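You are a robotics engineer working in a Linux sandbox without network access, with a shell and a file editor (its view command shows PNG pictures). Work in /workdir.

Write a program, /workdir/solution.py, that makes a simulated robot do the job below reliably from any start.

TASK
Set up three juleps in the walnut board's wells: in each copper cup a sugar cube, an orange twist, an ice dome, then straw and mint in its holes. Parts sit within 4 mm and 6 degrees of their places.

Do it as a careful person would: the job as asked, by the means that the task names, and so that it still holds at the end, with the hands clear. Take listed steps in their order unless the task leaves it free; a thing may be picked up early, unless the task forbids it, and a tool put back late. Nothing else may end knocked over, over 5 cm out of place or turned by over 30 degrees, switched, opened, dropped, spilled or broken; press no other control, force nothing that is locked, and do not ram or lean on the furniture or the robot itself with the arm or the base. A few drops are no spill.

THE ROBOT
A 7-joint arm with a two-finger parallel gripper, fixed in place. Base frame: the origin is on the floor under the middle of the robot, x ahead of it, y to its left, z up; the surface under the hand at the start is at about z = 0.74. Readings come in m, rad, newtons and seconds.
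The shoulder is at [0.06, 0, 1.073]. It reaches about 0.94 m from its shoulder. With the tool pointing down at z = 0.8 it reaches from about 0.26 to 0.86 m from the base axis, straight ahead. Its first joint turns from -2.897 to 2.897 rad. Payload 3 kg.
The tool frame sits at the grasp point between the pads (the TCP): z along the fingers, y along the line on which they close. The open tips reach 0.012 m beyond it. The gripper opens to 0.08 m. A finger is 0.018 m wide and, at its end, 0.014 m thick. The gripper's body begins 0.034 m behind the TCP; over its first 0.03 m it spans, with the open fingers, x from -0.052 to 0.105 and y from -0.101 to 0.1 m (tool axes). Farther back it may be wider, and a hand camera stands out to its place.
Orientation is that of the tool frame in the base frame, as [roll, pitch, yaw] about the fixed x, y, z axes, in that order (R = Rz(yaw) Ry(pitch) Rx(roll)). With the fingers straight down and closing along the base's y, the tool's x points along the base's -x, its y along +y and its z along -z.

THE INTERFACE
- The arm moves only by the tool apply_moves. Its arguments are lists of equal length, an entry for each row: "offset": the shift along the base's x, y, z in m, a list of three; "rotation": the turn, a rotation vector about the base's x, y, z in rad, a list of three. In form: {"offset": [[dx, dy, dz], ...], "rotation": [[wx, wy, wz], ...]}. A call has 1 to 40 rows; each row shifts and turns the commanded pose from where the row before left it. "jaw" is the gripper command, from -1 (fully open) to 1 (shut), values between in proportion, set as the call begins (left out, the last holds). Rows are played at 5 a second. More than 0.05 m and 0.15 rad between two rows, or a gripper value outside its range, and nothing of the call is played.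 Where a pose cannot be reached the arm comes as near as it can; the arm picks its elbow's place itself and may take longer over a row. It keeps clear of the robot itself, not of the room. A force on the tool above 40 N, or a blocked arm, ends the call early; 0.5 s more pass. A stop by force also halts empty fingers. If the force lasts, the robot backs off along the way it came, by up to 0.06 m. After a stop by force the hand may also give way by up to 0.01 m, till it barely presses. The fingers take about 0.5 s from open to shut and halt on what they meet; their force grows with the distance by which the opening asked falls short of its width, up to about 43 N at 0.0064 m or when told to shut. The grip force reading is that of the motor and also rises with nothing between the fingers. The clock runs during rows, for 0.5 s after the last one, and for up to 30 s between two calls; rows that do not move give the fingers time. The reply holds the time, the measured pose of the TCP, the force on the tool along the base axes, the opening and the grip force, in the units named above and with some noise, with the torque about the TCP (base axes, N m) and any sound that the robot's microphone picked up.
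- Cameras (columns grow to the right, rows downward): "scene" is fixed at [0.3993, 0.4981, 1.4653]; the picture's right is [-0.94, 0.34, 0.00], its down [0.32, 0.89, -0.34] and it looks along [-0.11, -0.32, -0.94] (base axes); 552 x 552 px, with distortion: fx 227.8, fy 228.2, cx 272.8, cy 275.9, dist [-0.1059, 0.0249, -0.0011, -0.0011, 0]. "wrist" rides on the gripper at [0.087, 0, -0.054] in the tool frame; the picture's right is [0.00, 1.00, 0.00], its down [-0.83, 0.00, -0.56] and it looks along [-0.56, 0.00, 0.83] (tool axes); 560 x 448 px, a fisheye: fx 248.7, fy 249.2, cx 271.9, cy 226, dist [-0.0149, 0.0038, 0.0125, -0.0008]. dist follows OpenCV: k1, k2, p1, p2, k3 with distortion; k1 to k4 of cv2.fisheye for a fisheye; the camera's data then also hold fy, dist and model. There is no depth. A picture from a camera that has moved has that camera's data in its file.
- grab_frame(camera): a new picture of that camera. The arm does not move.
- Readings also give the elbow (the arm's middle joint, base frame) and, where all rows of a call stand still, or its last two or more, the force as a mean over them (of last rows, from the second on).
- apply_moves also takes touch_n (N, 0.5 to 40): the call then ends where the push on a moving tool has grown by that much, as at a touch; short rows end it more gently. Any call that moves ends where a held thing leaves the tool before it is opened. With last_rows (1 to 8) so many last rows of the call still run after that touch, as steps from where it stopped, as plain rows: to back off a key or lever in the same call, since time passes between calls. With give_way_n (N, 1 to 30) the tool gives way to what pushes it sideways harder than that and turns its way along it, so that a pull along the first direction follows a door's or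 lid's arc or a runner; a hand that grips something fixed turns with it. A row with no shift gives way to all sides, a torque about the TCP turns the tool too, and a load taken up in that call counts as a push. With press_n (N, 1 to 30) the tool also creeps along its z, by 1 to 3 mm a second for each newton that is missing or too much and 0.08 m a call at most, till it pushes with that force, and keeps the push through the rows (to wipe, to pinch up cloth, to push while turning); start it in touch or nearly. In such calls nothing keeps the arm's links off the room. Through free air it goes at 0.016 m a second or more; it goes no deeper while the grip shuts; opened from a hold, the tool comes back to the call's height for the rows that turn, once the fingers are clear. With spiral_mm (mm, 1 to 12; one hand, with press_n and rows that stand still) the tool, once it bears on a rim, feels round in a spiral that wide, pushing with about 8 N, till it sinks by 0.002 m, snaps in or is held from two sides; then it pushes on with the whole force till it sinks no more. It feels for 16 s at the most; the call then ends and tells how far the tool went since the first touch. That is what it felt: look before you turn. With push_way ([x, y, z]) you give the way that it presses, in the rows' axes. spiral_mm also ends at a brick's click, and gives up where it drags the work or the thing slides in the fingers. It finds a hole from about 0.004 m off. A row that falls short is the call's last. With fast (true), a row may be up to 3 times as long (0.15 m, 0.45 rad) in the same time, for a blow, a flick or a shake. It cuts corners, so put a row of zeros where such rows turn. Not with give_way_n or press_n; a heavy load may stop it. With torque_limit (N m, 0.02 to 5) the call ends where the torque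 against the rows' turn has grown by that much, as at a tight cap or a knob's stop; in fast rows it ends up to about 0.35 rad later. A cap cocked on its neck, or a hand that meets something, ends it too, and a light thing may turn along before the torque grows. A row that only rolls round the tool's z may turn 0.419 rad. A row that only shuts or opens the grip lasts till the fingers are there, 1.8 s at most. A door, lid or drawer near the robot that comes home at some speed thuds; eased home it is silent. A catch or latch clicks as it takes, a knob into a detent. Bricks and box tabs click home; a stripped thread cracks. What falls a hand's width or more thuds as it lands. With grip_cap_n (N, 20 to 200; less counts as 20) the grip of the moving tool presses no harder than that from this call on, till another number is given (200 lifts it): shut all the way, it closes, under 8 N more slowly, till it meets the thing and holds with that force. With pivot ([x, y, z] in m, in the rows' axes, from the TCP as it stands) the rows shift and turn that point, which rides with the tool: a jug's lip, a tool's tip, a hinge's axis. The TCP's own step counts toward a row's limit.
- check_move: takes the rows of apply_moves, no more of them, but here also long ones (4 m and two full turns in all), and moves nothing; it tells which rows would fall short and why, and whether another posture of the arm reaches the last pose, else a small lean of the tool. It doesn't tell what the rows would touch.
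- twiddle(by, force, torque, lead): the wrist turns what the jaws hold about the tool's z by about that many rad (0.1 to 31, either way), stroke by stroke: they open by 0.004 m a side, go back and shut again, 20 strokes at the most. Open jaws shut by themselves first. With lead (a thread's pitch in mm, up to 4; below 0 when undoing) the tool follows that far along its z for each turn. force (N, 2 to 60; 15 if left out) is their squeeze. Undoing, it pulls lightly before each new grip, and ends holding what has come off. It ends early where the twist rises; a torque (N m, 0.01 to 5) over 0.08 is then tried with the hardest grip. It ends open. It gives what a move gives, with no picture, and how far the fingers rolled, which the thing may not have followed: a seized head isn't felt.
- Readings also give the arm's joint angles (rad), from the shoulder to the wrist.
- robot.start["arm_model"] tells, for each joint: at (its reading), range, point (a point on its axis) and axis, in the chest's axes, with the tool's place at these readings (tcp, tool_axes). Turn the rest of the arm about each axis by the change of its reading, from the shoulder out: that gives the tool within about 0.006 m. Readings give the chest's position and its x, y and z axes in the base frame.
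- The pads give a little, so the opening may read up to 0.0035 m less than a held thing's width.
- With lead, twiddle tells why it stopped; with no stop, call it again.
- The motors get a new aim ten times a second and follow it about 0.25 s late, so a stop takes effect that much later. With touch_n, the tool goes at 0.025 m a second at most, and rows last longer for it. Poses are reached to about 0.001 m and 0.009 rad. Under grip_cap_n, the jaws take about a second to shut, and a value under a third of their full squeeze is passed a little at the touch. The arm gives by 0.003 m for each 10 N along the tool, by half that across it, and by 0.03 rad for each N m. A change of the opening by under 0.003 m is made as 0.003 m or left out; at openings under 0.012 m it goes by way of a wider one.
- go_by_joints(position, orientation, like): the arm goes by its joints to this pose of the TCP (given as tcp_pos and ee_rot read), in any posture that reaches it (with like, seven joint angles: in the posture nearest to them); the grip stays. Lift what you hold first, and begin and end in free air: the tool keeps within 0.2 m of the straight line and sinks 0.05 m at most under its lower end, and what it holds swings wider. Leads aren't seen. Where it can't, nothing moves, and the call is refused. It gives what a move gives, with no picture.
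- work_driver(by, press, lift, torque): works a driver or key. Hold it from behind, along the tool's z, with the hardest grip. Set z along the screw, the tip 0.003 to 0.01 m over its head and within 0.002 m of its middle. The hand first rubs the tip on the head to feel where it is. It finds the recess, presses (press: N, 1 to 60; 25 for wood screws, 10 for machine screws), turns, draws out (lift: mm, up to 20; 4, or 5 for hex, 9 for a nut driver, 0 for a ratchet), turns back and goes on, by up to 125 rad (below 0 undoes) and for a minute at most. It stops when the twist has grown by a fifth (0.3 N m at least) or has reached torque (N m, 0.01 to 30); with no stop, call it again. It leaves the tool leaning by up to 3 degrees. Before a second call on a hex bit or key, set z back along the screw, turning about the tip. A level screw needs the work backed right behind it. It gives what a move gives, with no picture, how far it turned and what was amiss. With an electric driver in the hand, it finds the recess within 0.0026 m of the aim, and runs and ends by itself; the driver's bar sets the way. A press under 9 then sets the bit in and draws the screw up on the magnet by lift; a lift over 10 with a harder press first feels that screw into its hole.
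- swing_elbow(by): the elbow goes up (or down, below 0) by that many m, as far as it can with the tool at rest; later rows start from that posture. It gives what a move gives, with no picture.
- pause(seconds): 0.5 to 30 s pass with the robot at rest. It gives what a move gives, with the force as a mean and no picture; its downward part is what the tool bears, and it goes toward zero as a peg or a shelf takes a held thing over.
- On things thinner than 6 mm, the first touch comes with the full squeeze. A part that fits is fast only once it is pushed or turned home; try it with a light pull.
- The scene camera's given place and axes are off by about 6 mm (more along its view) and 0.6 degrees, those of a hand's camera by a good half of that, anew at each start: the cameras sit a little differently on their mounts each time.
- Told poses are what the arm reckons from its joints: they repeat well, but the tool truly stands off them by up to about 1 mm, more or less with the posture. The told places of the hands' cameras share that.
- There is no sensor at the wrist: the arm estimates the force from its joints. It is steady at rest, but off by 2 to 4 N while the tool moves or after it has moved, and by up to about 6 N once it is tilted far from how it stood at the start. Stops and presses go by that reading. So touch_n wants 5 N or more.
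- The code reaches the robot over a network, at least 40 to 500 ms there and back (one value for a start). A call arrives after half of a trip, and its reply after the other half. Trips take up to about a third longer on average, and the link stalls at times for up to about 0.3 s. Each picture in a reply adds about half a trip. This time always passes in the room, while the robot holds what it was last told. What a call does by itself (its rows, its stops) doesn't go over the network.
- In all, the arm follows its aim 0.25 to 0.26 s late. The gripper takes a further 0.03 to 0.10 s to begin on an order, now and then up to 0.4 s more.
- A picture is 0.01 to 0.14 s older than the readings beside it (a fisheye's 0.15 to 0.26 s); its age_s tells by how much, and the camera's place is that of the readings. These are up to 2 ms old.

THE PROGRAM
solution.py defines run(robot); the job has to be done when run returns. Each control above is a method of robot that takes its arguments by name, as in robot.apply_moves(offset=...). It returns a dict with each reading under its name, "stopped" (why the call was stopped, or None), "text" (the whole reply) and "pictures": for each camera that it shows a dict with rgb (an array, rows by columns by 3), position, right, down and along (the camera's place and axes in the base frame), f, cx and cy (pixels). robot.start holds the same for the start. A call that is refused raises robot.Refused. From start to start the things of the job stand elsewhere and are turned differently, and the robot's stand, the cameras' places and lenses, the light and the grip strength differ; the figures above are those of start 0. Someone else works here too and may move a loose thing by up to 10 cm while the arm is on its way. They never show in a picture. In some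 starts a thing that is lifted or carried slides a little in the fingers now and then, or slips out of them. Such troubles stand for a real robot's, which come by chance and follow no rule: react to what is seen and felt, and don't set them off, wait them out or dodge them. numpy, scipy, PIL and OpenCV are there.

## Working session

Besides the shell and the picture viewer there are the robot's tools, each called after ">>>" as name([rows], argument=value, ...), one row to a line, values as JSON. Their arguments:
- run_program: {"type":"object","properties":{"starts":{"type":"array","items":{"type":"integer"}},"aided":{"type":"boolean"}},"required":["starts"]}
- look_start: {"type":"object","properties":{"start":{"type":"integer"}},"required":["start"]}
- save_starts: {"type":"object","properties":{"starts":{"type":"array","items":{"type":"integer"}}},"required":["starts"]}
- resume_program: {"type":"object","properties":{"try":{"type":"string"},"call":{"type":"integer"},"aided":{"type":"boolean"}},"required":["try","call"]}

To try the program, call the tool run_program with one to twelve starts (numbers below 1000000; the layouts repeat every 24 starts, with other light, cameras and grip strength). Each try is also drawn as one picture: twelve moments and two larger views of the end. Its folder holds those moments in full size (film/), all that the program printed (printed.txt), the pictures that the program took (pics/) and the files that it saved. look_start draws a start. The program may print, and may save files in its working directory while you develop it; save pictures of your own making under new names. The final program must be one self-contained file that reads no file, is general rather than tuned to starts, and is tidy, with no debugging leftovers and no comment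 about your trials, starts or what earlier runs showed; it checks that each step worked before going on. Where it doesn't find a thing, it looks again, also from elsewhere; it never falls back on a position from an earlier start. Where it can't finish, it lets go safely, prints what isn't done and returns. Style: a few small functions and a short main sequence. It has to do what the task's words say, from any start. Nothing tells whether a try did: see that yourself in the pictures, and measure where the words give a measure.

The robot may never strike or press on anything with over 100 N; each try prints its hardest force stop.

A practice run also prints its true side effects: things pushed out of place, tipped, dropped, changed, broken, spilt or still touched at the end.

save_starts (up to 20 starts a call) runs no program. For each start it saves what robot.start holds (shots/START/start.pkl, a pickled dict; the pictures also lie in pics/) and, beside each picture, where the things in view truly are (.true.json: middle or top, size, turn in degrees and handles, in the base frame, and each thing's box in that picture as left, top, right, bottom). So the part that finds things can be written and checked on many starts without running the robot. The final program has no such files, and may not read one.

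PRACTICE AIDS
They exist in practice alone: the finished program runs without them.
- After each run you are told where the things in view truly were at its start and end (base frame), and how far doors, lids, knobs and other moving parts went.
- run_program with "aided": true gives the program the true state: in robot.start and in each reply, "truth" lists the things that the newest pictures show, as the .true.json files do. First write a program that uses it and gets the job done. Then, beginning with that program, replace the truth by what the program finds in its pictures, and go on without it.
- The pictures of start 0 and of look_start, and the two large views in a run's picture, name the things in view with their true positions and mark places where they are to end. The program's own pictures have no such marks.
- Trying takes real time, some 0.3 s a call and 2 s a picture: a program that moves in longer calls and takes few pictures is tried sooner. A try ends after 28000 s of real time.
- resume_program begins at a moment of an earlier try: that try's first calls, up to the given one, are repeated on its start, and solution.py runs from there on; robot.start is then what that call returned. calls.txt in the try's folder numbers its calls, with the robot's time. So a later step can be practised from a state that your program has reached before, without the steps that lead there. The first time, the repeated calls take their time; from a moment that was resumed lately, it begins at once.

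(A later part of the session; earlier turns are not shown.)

```bash
cd /workdir && cat src/k_job.py
```

```text
# ------------------------------------------------------------------ taking a part

def look_closely(counter, part, yaw):
    """Measures a loose part from near by; raises Trouble if it isn't where it was."""
    hand, kind = counter.hand, part.kind
    hand.open(max(kind.opening, 0.05))
    pictures = hand.look_round(part.middle + 0.04 * UP * (kind in (CUP, DOME, STRAW)), yaw, 0.2 if kind is MINT else 0.16)
    if kind in (STRAW, MINT) and part.way[2] > 0.9:
        seen = sure([fit_planted(kind, pictures, part.pose(HOLE_DEPTH * UP) - HOLE_DEPTH * UP)], 0.6)
    else:
        seen = find(kind, pictures, part.middle, 0.02)
    seen = [other for other in seen if np.linalg.norm(other.middle - part.middle) < 0.006 and other.way @ part.way > 0.99]
    if not seen:
        counter.look_about([kind], part.middle)
        raise Trouble(f"a {kind.name} isn't where it was")
    spin = turn_vector(seen[0].pose.R.T @ part.pose.R)[2]
    part.pose = seen[0].pose.spun(spin - wrap(spin, 2 * np.pi / max(kind.turns, 2)) * (kind.turns != ROUND))


def approach(hand, part, grasp):
    hand.open(part.kind.opening)
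    hand.travel((part.pose @ grasp).backed(0.04))
    hand.raise_elbow()


def take(counter, part, grasp):
    """Goes the last way to a part, grips it and lifts it."""
    hand, goal = counter.hand, part.pose @ grasp
    try:
        if not hand.feel(goal):
            if np.linalg.norm(hand.pose.p - goal.p) > (0.007 if part.kind is MINT else 0.003):
                raise Trouble(f"the fingers met something beside a {part.kind.name}")
            hand.go(hand.aim.backed(0.001))
        hand.grip(part, grasp)
    except Trouble:
        counter.planner.shunned.append(goal)
        hand.open(part.kind.opening)
        hand.move(goal.backed(0.04), stride=0.015)
        raise
    counter.refresh()
    hand.go(hand.aim.shifted(0.008 * UP), hand.aim.shifted((0.03 if part.kind in (CUP, DOME) else 0.05) * UP), stride=0.015)


def fetch(counter, part, grasp):
    """Looks at a loose part and takes it, if it still lies there when the hand arrives."""
    hand = counter.hand
    for _ in range(2):
        look_closely(counter, part, hand.joints.split(part.pose @ grasp)[1])
        approach(hand, part, grasp)
        if still_shows(hand.snap(), part):
            break
    take(counter, part, grasp)
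    hand.snap()


def showings(hand, pose):
    """Tool poses, turned like this one, that show the foot of the load against bare marble; the nearest first."""
    low, shape = pose.R @ hand.held(0.015 * UP), hand.shape()
    sight = low - pose.R @ LENS
    for spot in sorted(hand.relief.open_spots()[:14], key=lambda spot: apart(spot, pose.p)):
        nears = (Pose(spot + sight * height / sight[2] - low, pose.R) for height in (0.05, 0.08, 0.12))
        yield from islice((near for near in nears
                           if hand.headroom(near, shape) <= 0 and hand.joints.solve(near) is not None), 1)


def measure_load(hand, pose):
    """Finds out how a cup, straw or stalk hangs from the fingers while the tool is turned like this pose."""
    kind = hand.load.kind
    for near in islice(chain([pose] * (kind is MINT), showings(hand, pose)), 4):
        hand.travel(near)
        picture = hand.snap()
        guess = picture.tool @ hand.held
        seen = fit_held_cup(picture, guess) if kind is CUP else fit_held(picture, kind, guess)
        if seen.quality > 0.65:
            hand.held = picture.tool.inverse() @ seen.pose
            return
    raise Trouble(f"a {kind.name} doesn't hang as it should")


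def set_down(counter, pose):
    """Lowers the load to a pose on the counter and leaves it there."""
    hand = counter.hand
    goal = clear_of_counter(pose @ hand.held.inverse(), hand.load.kind)
    hand.travel(goal.shifted(0.04 * UP))
    hand.feel(goal)
    hand.release()
    counter.refresh()


def put_back(counter):
    """Takes the load back to where it came from."""
    hand, part = counter.hand, counter.hand.load
    if part.kind in (STRAW, MINT) and part.way[2] > 0.9:
        thread_in(hand, part.pose)
        hand.release()
    else:
        set_down(counter, part.pose)


def laying_place(counter, stalk, grasp):
    """A pose on the bare counter in which a stalk that is held so can be left, and then be taken from beyond its leaves."""
    planner, best = counter.planner.among(counter.things(stalk)), (np.inf, None)
    for spot, yaw in product(planner.relief.open_spots()[:16], ALL_ROUND[::2]):
        if best[0] > 0.5:
            laid = Part(MINT, spot + 0.003 * UP - 0.07 * heading(yaw), yaw, unit(heading(yaw) + 0.12 * UP)).pose
            rolled = min((laid.spun(angle) for angle in ALL_ROUND), key=lambda pose: (pose @ grasp).R[2, 2])
            cost = 3 * planner.relief.fine(laid(skin(MINT, 0.004)) + 0.005 * UP)
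            for pose in (laid @ grasp_on(MINT, 0.75, 0.0), clear_of_counter(rolled @ grasp, MINT)):
                cost += planner.best([(pose, 0.0)], MINT.opening)[0] if cost < best[0] else 0.0
            best = min(best, (cost, rolled), key=lambda option: option[0])
    if best[0] == np.inf:
        raise Missing("there is no room to lay a mint stalk out")
    return best[1]


def lay_out(counter, stalk, grasp):
    """Lays a stalk that is in the way, or hard to get at, on the bare counter."""
    hand, place = counter.hand, laying_place(counter, stalk, grasp)
    fetch(counter, stalk, grasp)
    set_down(counter, place)
    counter.note(MINT, hand.look_round(stalk.middle, hand.joints.split(hand.aim)[1], 0.22), stalk.middle, 0.06)
    counter.refresh()


def make_room(counter, kind, seat, host, cost):
    """Lays out a stalk if that makes it easier to bring a part of this kind; tells whether it did."""
    parts = [part for part in counter.loose if part.kind is kind]
    stalks = [stalk for stalk in counter.loose if stalk.kind is MINT
              and (kind is MINT or any(counter.plan(part, seat, host, stalk)[0] < cost - 1.5 for part in parts
                                       if apart(part.middle, stalk.middle) < 0.2))]
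    options = [(*counter.choose(crown_grasps(stalk), stalk), stalk) for stalk in stalks]
    risk, grasp, stalk = min(options, key=lambda option: option[0], default=(np.inf, None, None))
    if risk < cost - 1:
        lay_out(counter, stalk, grasp)
    return risk < cost - 1


def uncover(counter):
    """Takes away the stalks that lie across the dish, and looks for what they have hidden."""
    for stalk in [part for part in counter.loose if part.kind is MINT and part.way[2] < 0.9]:
        stem = stalk.pose(np.outer(np.linspace(0, STICK, 60), UP))
        under = stem[counter.hand.relief.dish_rim[counter.hand.relief.cells(stem)] > 0]
        grasp = counter.choose(crown_grasps(stalk), stalk)[1] if len(under) else None
        if grasp:
            lay_out(counter, stalk, grasp)
            counter.look_about((CUBE, TWIST), under.mean(0))


# ------------------------------------------------------------------ putting a part in its place

def over(hand, seat, height):
    """The tool's pose that holds its load this high over where it is let go."""
    return release_pose(hand.load.kind, seat, hand.held.inverse()).shifted(height * UP)


def feel_in(hand, seat, depth):
    """Lowers the load into an opening this deep; tells whether it went in, and else lifts it off the rim again."""
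    hand.settle(seat)
    hand.feel(hand.aim.shifted(UP * (over(hand, seat, 0.0).p[2] - hand.aim.p[2])))
    hand.snap()
    if hand.pose.p[2] - over(hand, seat, 0.0).p[2] < 0.005:
        return True
    sunk = seat.p[2] + depth - (hand.pose @ hand.held).p[2]
    hand.held = hand.held.shifted(np.clip(sunk - 0.001, -0.003, 0.003) * hand.held.R[:, 2])
    hand.go(hand.aim.shifted(UP * (0.01 + max(sunk, 0.0))))
    return False


def set_cup(hand, seat):
    """Centres a cup over its well by sight and lowers it, trying a little to all sides if it catches."""
    seen = None
    for aside in 0.001 * np.vstack([np.zeros((3, 3)), 0.8 * circle(5), -1.5 * circle(7)]):
        if not seen or seen.quality < 0.6:
            measure_load(hand, over(hand, seat, 0.0))
            hand.travel(over(hand, seat, WELL_DEPTH + 0.018))
        hand.go(over(hand, seat, WELL_DEPTH + 0.008))
        picture = hand.snap()
        seen, well = fit_cup_and_well(picture, picture.tool @ hand.held, seat)
        if seen.quality > 0.6:
            hand.held, seat = picture.tool.inverse() @ seen.pose, well
        hand.go(over(hand, seat.shifted(aside), WELL_DEPTH + 0.003))
        if feel_in(hand, seat.shifted(aside), WELL_DEPTH):
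            return
    raise Trouble("a cup catches on the edge of its well")


def set_dome(hand, seat):
    depth = CUP_HEIGHT - DOME.seat[2]
    hand.travel(over(hand, seat, depth + 0.01))
    for aside in 0.002 * np.vstack([np.zeros(3), circle(4)]):
        hand.snap()
        hand.go(over(hand, seat.shifted(aside), depth - 0.002))
        if feel_in(hand, seat.shifted(aside), depth):
            return
    raise Trouble("an ice dome catches on its cup's rim")


def drop_in(hand, seat):
    """Holds a cube or twist just over its cup; a cube so level that it won't tumble as it lands."""
    hand.travel(over(hand, seat, 0.02))
    hand.snap()
    hand.go(over(hand, seat, 0.009))
    if hand.load.kind is CUBE:
        hand.level(over(hand, seat, 0.0).R)
    hand.feel(hand.aim.shifted(over(hand, seat, 0.0).p - hand.pose.p))
    hand.snap()


def thread_in(hand, seat):
    """Feeds a straw or stalk into its hole, having measured how it hangs from the fingers."""
    for aside in 0.0012 * np.vstack([np.zeros((2, 3)), circle(6)]):
        measure_load(hand, over(hand, seat, 0.09))
        height = seat.p[2] + HOLE_DEPTH + 0.006 - (over(hand, seat, 0.0) @ hand.held).p[2]
        hand.travel(over(hand, seat, height + 0.012))
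        hand.go(over(hand, seat.shifted(aside), height))
        hand.snap()
        if feel_in(hand, seat.shifted(aside), HOLE_DEPTH):
            return
    raise Trouble(f"a {hand.load.kind.name} doesn't find its hole")


def stand_up(counter, stalk, seat):
    """Takes a stalk from above and leans it, from the middle of its hole's floor, on the hole's outer wall."""
    hand, crown = counter.hand, stalk.pose(CROWN * UP)
    options = [(Pose(crown - aside * seat.R[:, 0], seat.R @ turn(lean) @ facing(side + yaw)).backed(0.004),
                abs(yaw) + 100 * aside + 4 * np.linalg.norm(lean))
               for side, yaw, aside, lean in product((0.0, np.pi), (0.0, 0.25, -0.25, 0.5, -0.5), (0.0, 0.003, 0.006),
                                                     np.vstack([np.zeros(3), 0.15 * circle(4), 0.3 * circle(4)]))]
    grasp = counter.choose(options, stalk)[1]
    if not grasp:
        raise Missing("there is no room to stand a mint stalk up")
    approach(hand, stalk, grasp)
    take(counter, stalk, grasp)
    stalk.pose = seat.spun(stalk.yaw - bearing(seat.R[:, 0]))
    thread_in(hand, stalk.pose)
    wall = -seat.R[:, 0]
    leaning = Pose(seat.p - 0.0004 * wall, turn(swing(UP, 0.003 * wall + HOLE_DEPTH * UP)) @ stalk.pose.R)
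    hand.feel((stalk.pose @ hand.held.inverse()).shifted(0.003 * UP))
    hand.go((leaning @ hand.held.inverse()).shifted(0.003 * UP), stride=0.004)
    hand.settle(leaning)
    hand.go(hand.aim.shifted(UP * (seat.p[2] - 0.0003 - (hand.pose @ hand.held).p[2])))
    hand.snap()
    hand.release()


def deliver(counter, part, seat):
    hand, kind = counter.hand, part.kind
    {CUP: set_cup, CUBE: drop_in, TWIST: drop_in, DOME: set_dome}.get(kind, thread_in)(hand, seat)
    hand.release()
    part.pose = seat


def bring(counter, kind, well):
    """Takes the handiest loose part of a kind to its seat at a well."""
    seat, host = counter.seat(kind, well), counter.host(kind, well)
    if kind in (CUBE, TWIST):
        uncover(counter)
    if not any(part.kind is kind for part in counter.loose):
        counter.search([kind], counter.sweep(-0.03))
    plans = [(*counter.plan(part, seat, host), part) for part in counter.loose if part.kind is kind]
    if not plans:
        raise Missing(f"no {kind.name} can be found")
    cost, grasp, spin, part = min(plans, key=lambda option: option[0])
    if cost > 3.5 and make_room(counter, kind, seat, host, cost):
        return
    if cost == np.inf:
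        raise Missing(f"a {kind.name} is out of reach")
    fetch(counter, part, grasp)
    deliver(counter, part, seat.spun(spin))
    counter.loose.remove(part)
    counter.placed[well][kind] = part
    counter.refresh()


def reseat(counter, part, seat):
    """Lifts a cup, dome or straw that sits badly, and puts it in again."""
    cost, grasp, spin = counter.plan(part, seat)
    if cost == np.inf:
        raise Missing(f"a {part.kind.name} sits badly and is out of reach")
    approach(counter.hand, part, grasp)
    take(counter, part, grasp)
    deliver(counter, part, seat.spun(spin))


# ------------------------------------------------------------------ nudging what lies in a cup

def peering_pose(hand, cup, pose):
    """A pose, turned like this one, that has the camera look down into a cup while the straw in hand hangs beside it."""
    return hand.viewpoint(cup.pose(0.158 * UP), hand.joints.split(pose)[1], 0.3)


def take_poker(counter, cup):
    """Takes a straw; gives the tool's pose that holds its tip just over the middle of a cup's floor."""
    hand, seat = counter.hand, Pose(cup.pose((FLOOR + 0.0028) * UP), np.eye(3))
    plans = [(*counter.plan(part, seat), part) for part in counter.loose if part.kind is STRAW]
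    _, grasp, _, straw = min(plans, key=lambda option: option[0], default=(np.inf, None, 0.0, None))
    if not grasp:
        raise Missing("there is no straw at hand to nudge with")
    fetch(counter, straw, grasp)
    poses = [seat.spun(yaw) @ grasp for yaw in ALL_ROUND[::2]]
    views = [peering_pose(hand, cup, pose)(LENS) - cup.foot for pose in poses]
    options = [(pose, 30 * view[2] + 150 * np.hypot(*view[:2]) - 4) for pose, view in zip(poses, views)]
    pose = counter.planner.among(counter.things(straw)).best(options, STRAW.width)[1]
    if not pose:
        raise Trouble("there is no room to reach into a cup")
    return pose @ grasp.inverse()


def next_stroke(counter, well, pictures):
    """The push that the contents of a cup need most, as two places seen from its middle; None if they need none."""
    cup, plans = counter.placed[well][CUP], []
    parts = [fit_in_cup(kind, pictures, cup, counter.place(kind, well)) for kind in (CUBE, TWIST) if kind in counter.placed[well]]

    def flat(p):
        return complex(*(p - cup.foot)[:2])

    for part in parts:
        place = counter.place(part.kind, well)
        part.face(counter.board.yaw)
    for part in parts:
        place = counter.place(part.kind, well)
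        others = [flat(other.foot) + np.exp(1j * other.yaw) * FOOTPRINTS[other.kind.name][0] for other in parts if other is not part]
        if error(part, place) > 0.6:
            plans.append(best_stroke(part.kind, flat(part.foot), part.yaw, flat(place.p), bearing(place.R[:, 0]), others))
    gain, *spots = max(plans, key=lambda plan: plan[0], default=(0.0,))
    return [np.array([spot.real, spot.imag, 0.0]) for spot in spots] if gain else None


def poke(hand, middle, start, end):
    """Lowers the straw's tip into a cup at start, pushes it to end and takes it out again."""
    def tip_at(spot, height=0.0):
        return middle.shifted(spot + height * UP) @ hand.held.inverse()

    hand.travel(tip_at(0.7 * start, CUP_HEIGHT + 0.012))
    hand.go(tip_at(start, 0.03), tip_at(start, 0.016))
    hand.settle(middle.shifted(start))
    hand.go(hand.aim.shifted(-0.016 * UP), stride=0.006)
    way = end - at_height((hand.pose @ hand.held).p - middle.p, 0.0)
    pushed = hand.aim.shifted(way)
    hand.go(pushed, stride=0.0015)
    back = pushed.shifted(-0.002 * unit(way))
    hand.go(back, back.shifted(0.02 * UP), tip_at(0.5 * end, CUP_HEIGHT + 0.012))


def nudge(counter, well):
    """Pushes the cube and twist in a cup to their places with the tip of a straw."""
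    hand, cup = counter.hand, counter.placed[well][CUP]
    middle = take_poker(counter, cup)
    measure_load(hand, middle @ hand.held.inverse())
    for _ in range(30):
        hand.travel(peering_pose(hand, cup, middle @ hand.held.inverse()))
        stroke = next_stroke(counter, well, [hand.snap()])
        if not stroke:
            break
        poke(hand, middle, *stroke)
    put_back(counter)


# ------------------------------------------------------------------ checking and setting right

def inspect(counter, kind, well):
    """The part as it stands at its seat, or None."""
    hand, seat = counter.hand, counter.seat(kind, well)
    hand.open(max(hand.width, 0.06))
    if kind in (STRAW, MINT):
        yaws = counter.board.yaw + np.array([0.25, 0.75, 1.25, 1.75]) * np.pi
        yaws = sorted(yaws, key=lambda yaw: wrap(yaw - hand.joints.azimuth(seat.p) - 0.8))
        stick = fit_planted(kind, [hand.look(seat.p + 0.195 * UP - 0.1 * heading(yaw), yaw, 0.3) for yaw in yaws], seat.p)
        return stick if stick.quality > 0.6 else None
    if kind in (CUBE, TWIST):
        cup = counter.host(kind, well)
        seen = fit_in_cup(kind, hand.look_round(cup.pose(0.015 * UP), counter.board.yaw + np.pi / 2, 0.14, 0.06), cup, seat)
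        return seen if seen.quality > (0.7 if kind is CUBE else 0.0) else None
    pictures = hand.look_round(seat(kind.outline[-1][0] * UP), hand.joints.split(hand.aim)[1], 0.14)
    return next(iter(find(kind, pictures, seat.p, 0.025, floor=seat.p[2])), None)


def error(part, seat):
    """How far a part is from its seat, as a share of the 4 mm and 6 degrees that are allowed."""
    turned = 0.0 if part.kind.turns == ROUND else wrap(part.yaw - bearing(seat.R[:, 0]), 2 * np.pi / part.kind.turns)
    return max(np.linalg.norm(part.foot - seat.p) / 0.004, apart(part.middle, seat.p) / 0.004,
               np.hypot(turned, np.arccos(min(part.way[2], 1.0))) / np.radians(6))


def check(counter, kind, well):
    """Looks at a part that has been put in; tells whether it is in its place, and else tries to set it right."""
    part, seat, place = counter.placed[well][kind], counter.seat(kind, well), counter.place(kind, well)
    seen = inspect(counter, kind, well)
    if not seen:
        del counter.placed[well][kind]
        counter.look_about([kind], seat.p)
        raise Trouble(f"a {kind.name} didn't arrive in its place")
    if kind is TWIST:
        return True
    part.pose = seen.face(counter.board.yaw).pose if kind.turns != ROUND else seen.pose
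    counter.refresh()
    if kind is CUBE or max(error(part, seat), error(part, place)) < {MINT: 0.93, STRAW: 0.9}.get(kind, 0.7):
        return True
    if kind is MINT:
        stand_up(counter, part, seat)
    else:
        reseat(counter, part, seat)
    return False


def recover(counter, kind, well):
    """Frees the hand after a trouble, and finds out where its load has got to."""
    hand, part = counter.hand, counter.hand.load
    if part and hand.holds(part.kind):
        with suppress(Trouble):
            return put_back(counter)
    if hand.load:
        spot, hand.load = hand.pose.p, None
        hand.open(parting(part.kind))
        hand.move(hand.aim.backed(0.04))
        if part in counter.loose and apart(spot, counter.seat(kind, well).p) < 0.03:
            counter.loose.remove(part)
            counter.placed[well][kind] = part
        elif part in counter.loose:
            counter.loose.remove(part)
            counter.look_about([kind], spot)


def fit(counter, kind, well):
    """Brings a part of a kind to its place at a well; tells whether it is there."""
    troubled = False
    for _ in range(14):
        try:
            if troubled:
                troubled = False
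                recover(counter, kind, well)
            if kind not in counter.placed[well]:
                bring(counter, kind, well)
            elif check(counter, kind, well):
                return True
        except Trouble as trouble:
            print(trouble)
            troubled = True
            if isinstance(trouble, Missing):
                break
    return False


def run(robot):
    hand = Hand(robot)
    counter = survey(hand)
    for kind, well in product(KINDS[1:], (2, 1, 0)):
        if not (counter.host(kind, well) and fit(counter, kind, well)):
            print(f"not done: the {kind.name} of julep {well + 1}")
    hand.travel(Pose(at_height(counter.board.foot, 1.1), facing(counter.far)))
    hand.snap()
```

```bash
cd /workdir && cat src/e_find.py src/j_count.py
```

```text
# ------------------------------------------------------------------ finding things by their edges

def steepest(profiles, span):
    """Where each profile rises most steeply, and by how much per metre."""
    slope = ndimage.gaussian_filter1d(profiles, 1.5, order=1, mode="nearest") / (span[1] - span[0])
    rows, best = np.arange(len(slope)), np.clip(slope.argmax(1), 1, len(span) - 2)
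    before, top, after = slope[rows, best - 1], slope[rows, best], slope[rows, best + 1]
    shift = np.clip(0.5 * (before - after) / np.minimum(before - 2 * top + after, -1e-9), -1, 1)
    return span[best] + shift * (span[1] - span[0]), top


def fit_outline(pictures, outline, guess, slack, reaches=(0.005, 0.0025), shows=None, shade=lambda p: p.gray):
    """Fits an outline's figures to dark-to-bright edges; tells the share of the outline that was met.

    outline(figures) gives level edges as points, each with the direction to its brighter side.
    """
    figures = guess = np.array(guess, float)
    slack = np.array(slack)
    for reach in reaches:
        points, normals = outline(figures)
        span, marks = np.linspace(-reach, reach, 21), []
        for picture in pictures:
            pixels, weight = picture.view_of(points[:, None] + span[:, None] * normals[:, None])
            offset, rise = steepest(picture.at(shade(picture), pixels), span)
            weight = weight.min(1) * (shows(picture, points, normals) if shows else 1.0)
            marks += [np.c_[np.arange(len(points)), np.tile(picture.place, (len(points), 1)),
                            points + offset[:, None] * normals, weight, rise][weight > 0]]
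        marks = np.vstack(marks)
        if len(marks) < 12:
            return guess, 0.0
        index, lens, spot, clear = marks[:, 0].astype(int), marks[:, 1:4], marks[:, 4:7], ramp(marks[:, 8], 4, 20)
        weight = marks[:, 7] / marks[:, 7].max()

        def gaps(figures):
            points, normals = (part[index] for part in outline(figures))
            met = lens + (spot - lens) * ((points[:, 2] - lens[:, 2]) / (spot[:, 2] - lens[:, 2]))[:, None]
            return ((met - points) * normals).sum(1) / 0.0005

        def misfit(figures):
            gap = gaps(figures)
            return np.r_[np.sqrt(weight * clear) * gap / (1 + gap ** 2) ** 0.35, (figures - guess) / slack]

        figures = least_squares(misfit, figures, x_scale=slack, max_nfev=30).x
    return figures, np.average(clear * (np.abs(gaps(figures)) < 2), weights=weight)


def rectangle(half_length, half_width, step):
    """Points round a rectangle, short of its corners, with their outward directions."""
    points, normals = [], []
    for side in (-1, 1):
        for t in np.linspace(-0.75, 0.75, max(int(1.5 * half_length / step), 5)):
            points.append([t * half_length, side * half_width, 0.0])
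            normals.append([0.0, side, 0.0])
        for t in np.linspace(-0.75, 0.75, max(int(1.5 * half_width / step), 5)):
            points.append([side * half_length, t * half_width, 0.0])
            normals.append([side, 0.0, 0.0])
    return np.array(points), np.array(normals)


def far_side(picture, points, normals):
    """Tells which edges of a top face stand free against what lies behind them."""
    return ((points - picture.place) * normals).sum(1) > 0.0


def fit_board(pictures, middle, yaw):
    points, normals = rectangle(*BOARD_SIZE[:2], 0.004)
    sides, ways = len(points), circle(36)
    points = np.vstack([points] + [ways * WELL_RADIUS + [k * WELL_PITCH, 0, 0] for k in (-1, 0, 1)])
    normals = np.vstack([normals, ways, ways, ways])
    well = np.arange(len(points)) >= sides

    def outline(f):
        grown = points + normals * np.where(well, f[4], f[3])[:, None]
        return grown @ turn(f[2] * UP).T + [f[0], f[1], COUNTER + BOARD_SIZE[2]], normals @ turn(f[2] * UP).T

    f, share = fit_outline(pictures, outline, [*middle[:2], yaw, 0, 0], [0.01, 0.01, 0.1, 1e-4, 1e-4],
                           (0.008, 0.004, 0.0025), lambda *edge: far_side(*edge) | well)
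    return Part(BOARD, at_height(f, COUNTER), f[2], quality=share)


def find_boards(pictures, middle, reach):
    grid, (length, width, height) = Grid(middle, reach + BOARD_SIZE[0], 0.003), BOARD_SIZE
    walnut = blend(pictures, (ramp(p.red, 0.07, 0.15) * ramp(p.light, -0.15, -0.35) * ramp(p.blue, -0.42, -0.28)
                              for p in pictures), grid.points(COUNTER + height))
    score, middle, yaw = grid.best(
        lambda yaw: 3 * grid.box(walnut, yaw, length, width) - 2 * grid.box(walnut, yaw, length + 0.01, width + 0.01),
        np.radians(np.arange(0, 180, 2)), COUNTER)
    return sure([fit_board(pictures, middle, yaw)] if score > 0.6 else [], 0.35)


def sure(parts, least):
    """The parts that were seen well enough, the best first, each once."""
    kept = []
    for part in sorted(parts, key=lambda part: -part.quality):
        if part.quality >= least and all(np.linalg.norm(part.middle - other.middle) > 0.008 for other in kept):
            kept.append(part)
    return kept


def fit_cup(pictures, rim):
    ways = circle(48)
    f, share = fit_outline(pictures, lambda f: (f[:3] + ways * f[3], ways), [*rim, CUP_MOUTH],
                           [0.01, 0.01, 0.002, 0.0003])
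    return Part(CUP, f[:3] - CUP_HEIGHT * UP, quality=share)


def find_cups(pictures, middle, reach, floor=COUNTER):
    grid = Grid(middle, reach + 0.035, 0.002)
    inside = blend(pictures, (ramp(p.light, -0.7, -1.4) * ramp(p.red - p.blue, 0.0, 0.2) for p in pictures),
                   grid.points(floor + CUP_HEIGHT))
    score = grid.ring(inside, 0.019, 0.026) - grid.ring(inside, 0.030, 0.035)
    return sure([fit_cup(pictures, rim) for rim in grid.peaks(score, 0.3, 0.03, floor + CUP_HEIGHT)], 0.5)


def fit_near_arc(picture, middle, radius, reach, shade):
    """The middle of a level circle whose side towards the camera shows, and the share of that side that was met."""
    ways = circle(72)
    ways = ways[ways @ unit(at_height(picture.place - middle, 0.0)) > 0.35]
    f, share = fit_outline([picture], lambda f: (at_height(f, middle[2]) + ways * f[2], ways), [*middle[:2], radius],
                           [0.01, 0.01, 0.0001], (reach, 0.004, 0.0025), shade=shade)
    return at_height(f, middle[2]), share


def fit_held_cup(picture, pose):
    """The cup that hangs from the fingers about at this pose, measured by the edge of its foot against marble."""
    foot, share = fit_near_arc(picture, pose.p, CUP_FOOT, 0.014, lambda p: 0.5 * ramp(p.red - p.blue, 0.45, 0.05))
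    return hung(CUP, pose, foot, pose(CUP.grip * UP), share)


def fit_cup_and_well(picture, pose, seat):
    """The cup that hangs just over a well, and the seat in that well, by the dark gap that shows between them."""
    foot, share = fit_near_arc(picture, pose.p, CUP_FOOT, 0.005, lambda p: np.float32(p.rgb @ [-2, 0, 1]) / 250)
    mouth, clear = fit_near_arc(picture, seat(WELL_DEPTH * UP), WELL_RADIUS, 0.005, lambda p: 0.5 * p.light)
    return hung(CUP, pose, foot, pose(CUP.grip * UP), min(share, clear)), Pose(mouth - WELL_DEPTH * UP, seat.R)


def hung(kind, pose, foot, upper, quality):
    """A part turned from a pose, no more than it takes to have its axis run from foot through upper."""
    part = Part(kind, foot, quality=quality)
    part.pose = Pose(foot, turn(swing(pose.R[:, 2], upper - foot)) @ pose.R)
    return part


def fit_dome(pictures, middle, yaw):
    ways, side = np.tile(circle(20), (2, 1)), np.repeat([-1.0, 1.0], 20)
    slope = np.outer(0.45 * side * ways[:, 0], UP)

    def outline(f):
        points = np.outer(side * HOLE_OFFSET, [1, 0, 0]) + (ways - slope) * f[4]
        return points @ turn(f[3] * UP).T + f[:3], ways @ turn(f[3] * UP).T

    f, share = fit_outline(pictures, outline, [*middle, yaw, HOLE_RADIUS], [0.005, 0.005, 0.002, 0.3, 0.0003],
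                           (0.003, 0.002))
    return Part(DOME, f[:3] - HOLE_HEIGHT * UP, f[3], quality=share)


def find_domes(pictures, middle, reach, floor=COUNTER + FLOOR):
    grid, z = Grid(middle, reach + 0.022, 0.0012), floor + HOLE_HEIGHT
    gray, cool = cv2.split(blend(pictures, (np.dstack([p.gray, p.blue - p.red]) for p in pictures), grid.points(z)))
    around = grid.ring(gray, 0.006, 0.009)
    score = (1 - grid.ring(gray, 0.0, 0.0035) / (around + 0.05)) * ramp(around, 0.35, 0.6)
    holes = grid.peaks(score * ramp(grid.ring(cool, 0.006, 0.009), 0.02, 0.1), 0.15, 0.006, z)
    return sure([fit_dome(pictures, (a + b) / 2, bearing(b - a)) for i, a in enumerate(holes) for b in holes[:i]
                 if abs(apart(a, b) - 2 * HOLE_OFFSET) < 0.004], 0.7)


def fit_cube(pictures, top, reach=0.005, shade=lambda p: p.gray):
    grid, half = Grid(top, reach + 0.015, 0.0005), CUBE_SIDE / 2
    gray, near = blend(pictures, map(shade, pictures), grid.points(top[2])), grid.round(top, reach)
    _, top, yaw = grid.best(lambda yaw: grid.box(gray, yaw, half, half) - grid.box(gray, yaw, 0.01, 0.01) + near,
                            np.radians(np.arange(0, 90, 5)), top[2])
    points, normals = rectangle(half, half, 0.001)

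    def outline(f):
        return (points + normals * f[4]) @ turn(f[3] * UP).T + f[:3], -normals @ turn(f[3] * UP).T

    f, share = fit_outline(pictures, outline, [*top, yaw, 0.0], [0.003, 0.003, 0.0005, 0.2, 0.0003], (0.002, 0.0015),
                           lambda picture, points, normals: np.where(far_side(picture, points, -normals), 1.0, 0.3),
                           shade)
    return Part(CUBE, f[:3] - CUBE_SIDE * UP, f[3], quality=share)


def find_cubes(pictures, middle, reach, floor=COUNTER + FLOOR):
    grid = Grid(middle, reach + 0.017, 0.0012)
    white = blend(pictures, (np.minimum(p.gray, 1.1) * ramp(p.red - p.blue, 0.3, 0.15) for p in pictures),
                  grid.points(floor + CUBE_SIDE))
    score = grid.ring(white, 0.0, 0.006) - grid.ring(white, 0.012, 0.017)
    return sure([fit_cube(pictures, top) for top in grid.peaks(score, 0.25, 0.008, floor + CUBE_SIDE)], 0.72)


def peel(picture):
    return ramp(picture.red, 0.15, 0.4) * ramp(picture.blue, -0.15, -0.5)


def fit_twist(pictures, top, shade=lambda p: peel(p) * np.minimum(p.gray / 0.5, 1.2), cup=None):
    """A twist by the two turns of its peel. They look the same from either end."""
    grid = Grid(top, 0.022, 0.0005)
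    orange = blend(pictures, map(shade, pictures), grid.points(top[2])) * (grid.round(cup.foot, 0.022) if cup else 1)
    near = grid.round(top, 0.006)

    def bands(x, y):
        return (abs(y) < 0.0075) & (abs(abs(x + 0.21 * y) - 0.005) < 0.0042)

    def beside(x, y):
        return (abs(y) < 0.011) & (abs(x + 0.21 * y) < 0.013) & ~bands(x, y)

    score, top, yaw = grid.best(
        lambda yaw: grid.mean(orange, bands, 0.015, yaw) - grid.mean(orange, beside, 0.019, yaw) + near,
        np.radians(np.arange(0, 180, 2)), top[2])
    return Part(TWIST, top - TWIST_TOP * UP, yaw, quality=score - 1)


def find_twists(pictures, middle, reach, floor=COUNTER + FLOOR):
    grid = Grid(middle, reach + 0.018, 0.0012)
    orange = blend(pictures, map(peel, pictures), grid.points(floor + TWIST_TOP))
    score = grid.ring(orange, 0.0, 0.007) - 1.5 * grid.ring(orange, 0.014, 0.018)
    return sure([fit_twist(pictures, top) for top in grid.peaks(score, 0.5, 0.008, floor + TWIST_TOP)], 0.45)


def fit_in_cup(kind, pictures, cup, seat):
    """The cube or twist on a cup's floor, where shade and copper dull its colours."""
    if kind is CUBE:
        return fit_cube(pictures, cup.pose((FLOOR + CUBE_SIDE) * UP), 0.017, lambda p: 0.5 * ramp(p.red, 0.4, 0.0))
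    return fit_twist(pictures, seat(TWIST_TOP * UP), lambda p: ramp(-p.blue - 0.3 * p.red, 0.1, 0.3), cup)


# ------------------------------------------------------------------ knowing the counter

class Counter:
    """The board, the parts that lie loose, and those that have been put in their places."""

    def __init__(self, hand, middle, far):
        self.hand, self.middle, self.far = hand, middle, far
        self.board, self.loose, self.placed = None, [], [{}, {}, {}]
        self.planner = None

    def things(self, *but):
        placed = [part for well in self.placed for part in well.values()]
        return [part for part in [self.board, *self.loose, *placed] if part not in but]

    def refresh(self):
        self.hand.relief.stand(self.things(self.hand.load))

    def host(self, kind, well):
        """What carries a part of this kind, or None while that is missing."""
        return self.board if kind is CUP else self.placed[well].get(DOME if kind in (STRAW, MINT) else CUP)

    def place(self, kind, well):
        """Where a part belongs on the board."""
        stack = {CUP, kind, DOME} if kind in (STRAW, MINT) else {CUP, kind}
        return self.board.pose @ Pose(np.sum([part.seat for part in stack], 0) + [(well - 1) * WELL_PITCH, 0, 0], np.eye(3))

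    def seat(self, kind, well):
        """Where a part has to go, the way that what carries it has come to stand."""
        host, place = self.host(kind, well), self.place(kind, well)
        if host.kind is DOME:
            return Pose(host.pose(kind.seat), turn(host.yaw * UP))
        if kind is DOME:  # the stalk is going to lean to the left
            place = place.shifted(0.0008 * place.R[:, 0])
        return place if kind is CUP else place.shifted(0.6 * at_height(host.foot - self.place(CUP, well).p, 0.0))

    def plan(self, part, seat, host=None, *gone):
        """The cost of taking a part to a seat, the grasp, and the turn of the seat that goes with it."""
        open_host = host if part.kind in (CUBE, TWIST, DOME) else None
        return self.planner.grasp(part, seat, self.things(part, *gone), self.things(part, open_host, *gone))

    def choose(self, options, part):
        """The cost of the best of the tool's poses at a part, and the grasp that it makes."""
        cost, pose = self.planner.among(self.things(part)).best(options, part.kind.opening)
        return cost, pose and part.pose.inverse() @ pose

    def note(self, kind, pictures, middle, reach):
        """Replaces what was known of a kind's loose parts round a place by what the pictures show."""
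        placed = [well[kind] for well in self.placed if kind in well]
        kept = [part for part in self.loose if part.kind is kind and apart(part.middle, middle) >= reach]
        seen = [part.face(self.far - np.pi / 2) if kind in (CUBE, TWIST, DOME) else part
                for part in find(kind, pictures, middle, reach)
                if all(np.linalg.norm(part.middle - other.middle) > 0.015 for other in placed + kept)]
        self.loose = [part for part in self.loose if part.kind is not kind] + (kept + seen)[:3 - len(placed)]

    def look_about(self, kinds, spot):
        """Looks for the loose parts of these kinds round a place."""
        self.hand.open(0.06)
        pictures = self.hand.look_round(at_height(spot, COUNTER), self.hand.joints.split(self.hand.aim)[1], 0.28)
        for kind in kinds:
            self.note(kind, pictures, spot, 0.17)
        self.refresh()

    def sweep(self, shift=0.0):
        """Pictures of the whole working area, taken in rows."""
        far, left = heading(self.far), heading(self.far + np.pi / 2)
        rows = ((-0.21, np.linspace(0.32, -0.38, 11), 0.0), (-0.03, np.linspace(-0.38, 0.32, 11), 0.0),
                (0.1, np.linspace(0.26, -0.3, 9), np.pi))
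        return [self.hand.look(self.middle + (depth + shift + 0.02 * (-1) ** k) * far + side * left + 1.07 * UP,
                               self.far + yaw, -0.25)
                for depth, sides, yaw in rows for k, side in enumerate(sides)]

    def search(self, kinds, pictures):
        for kind in kinds:
            self.note(kind, pictures, self.middle - 0.1 * heading(self.far) - 0.03 * heading(self.far + np.pi / 2), 0.45)


def overview(hand, shift):
    """Frames from high over the counter, all round the front of the robot."""
    frames = []
    for azimuth, radius, yaw in ((-0.1, 0.42, 0), (0.15, 0.55, 0.7), (0.4, 0.45, 0), (0.6, 0.58, -0.7),
                                 (0.85, 0.45, 0), (1.05, 0.58, 0.7), (1.35, 0.45, 0)):
        lens = at_height(hand.joints.shoulder, 1.14) + (radius + shift) * heading(azimuth)
        hand.travel(hand.viewpoint(lens, azimuth + yaw, -0.15))
        frames.append(hand.frame())
    return frames


def survey(hand):
    """Measures the camera's mount, then finds the parts and all that stands round them."""
    for shift in (0.0, 0.06, -0.05):
        frames = overview(hand, shift)
        hand.white = white_of([frame[0] for frame in frames])
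        pictures = [Picture(*frame, hand.mount, hand.white) for frame in frames]
        hand.mount = calibrate(pictures)
        domes = np.array([dome.foot for dome in find(DOME, pictures, np.array([0.45, 0.3, 0.0]), 0.55)[:3]])
        if len(domes) >= 2:
            break
    else:
        raise Trouble("the ice domes are nowhere to be seen")
    middle = at_height(domes.mean(0), 0.0)
    row = np.linalg.svd((domes - domes.mean(0))[:, :2])[2][0]
    counter = Counter(hand, middle, bearing(middle) + wrap(bearing(row) + np.pi / 2 - bearing(middle), np.pi))
    for shift in (0.0, -0.05):
        pictures = counter.sweep(shift)
        boards = find(BOARD, pictures, middle - 0.12 * heading(counter.far), 0.4)
        if boards:
            break
    else:
        raise Trouble("the board is nowhere to be seen")
    counter.board = boards[0].face(counter.far - np.pi / 2)
    counter.search(KINDS[1:], pictures)
    hand.relief = Relief(surfaces(pictures), plain_marble(pictures, middle), counter.things(), middle,
                         heading(counter.far))
    counter.planner = Planner(hand.joints, hand.relief)
    return counter
```

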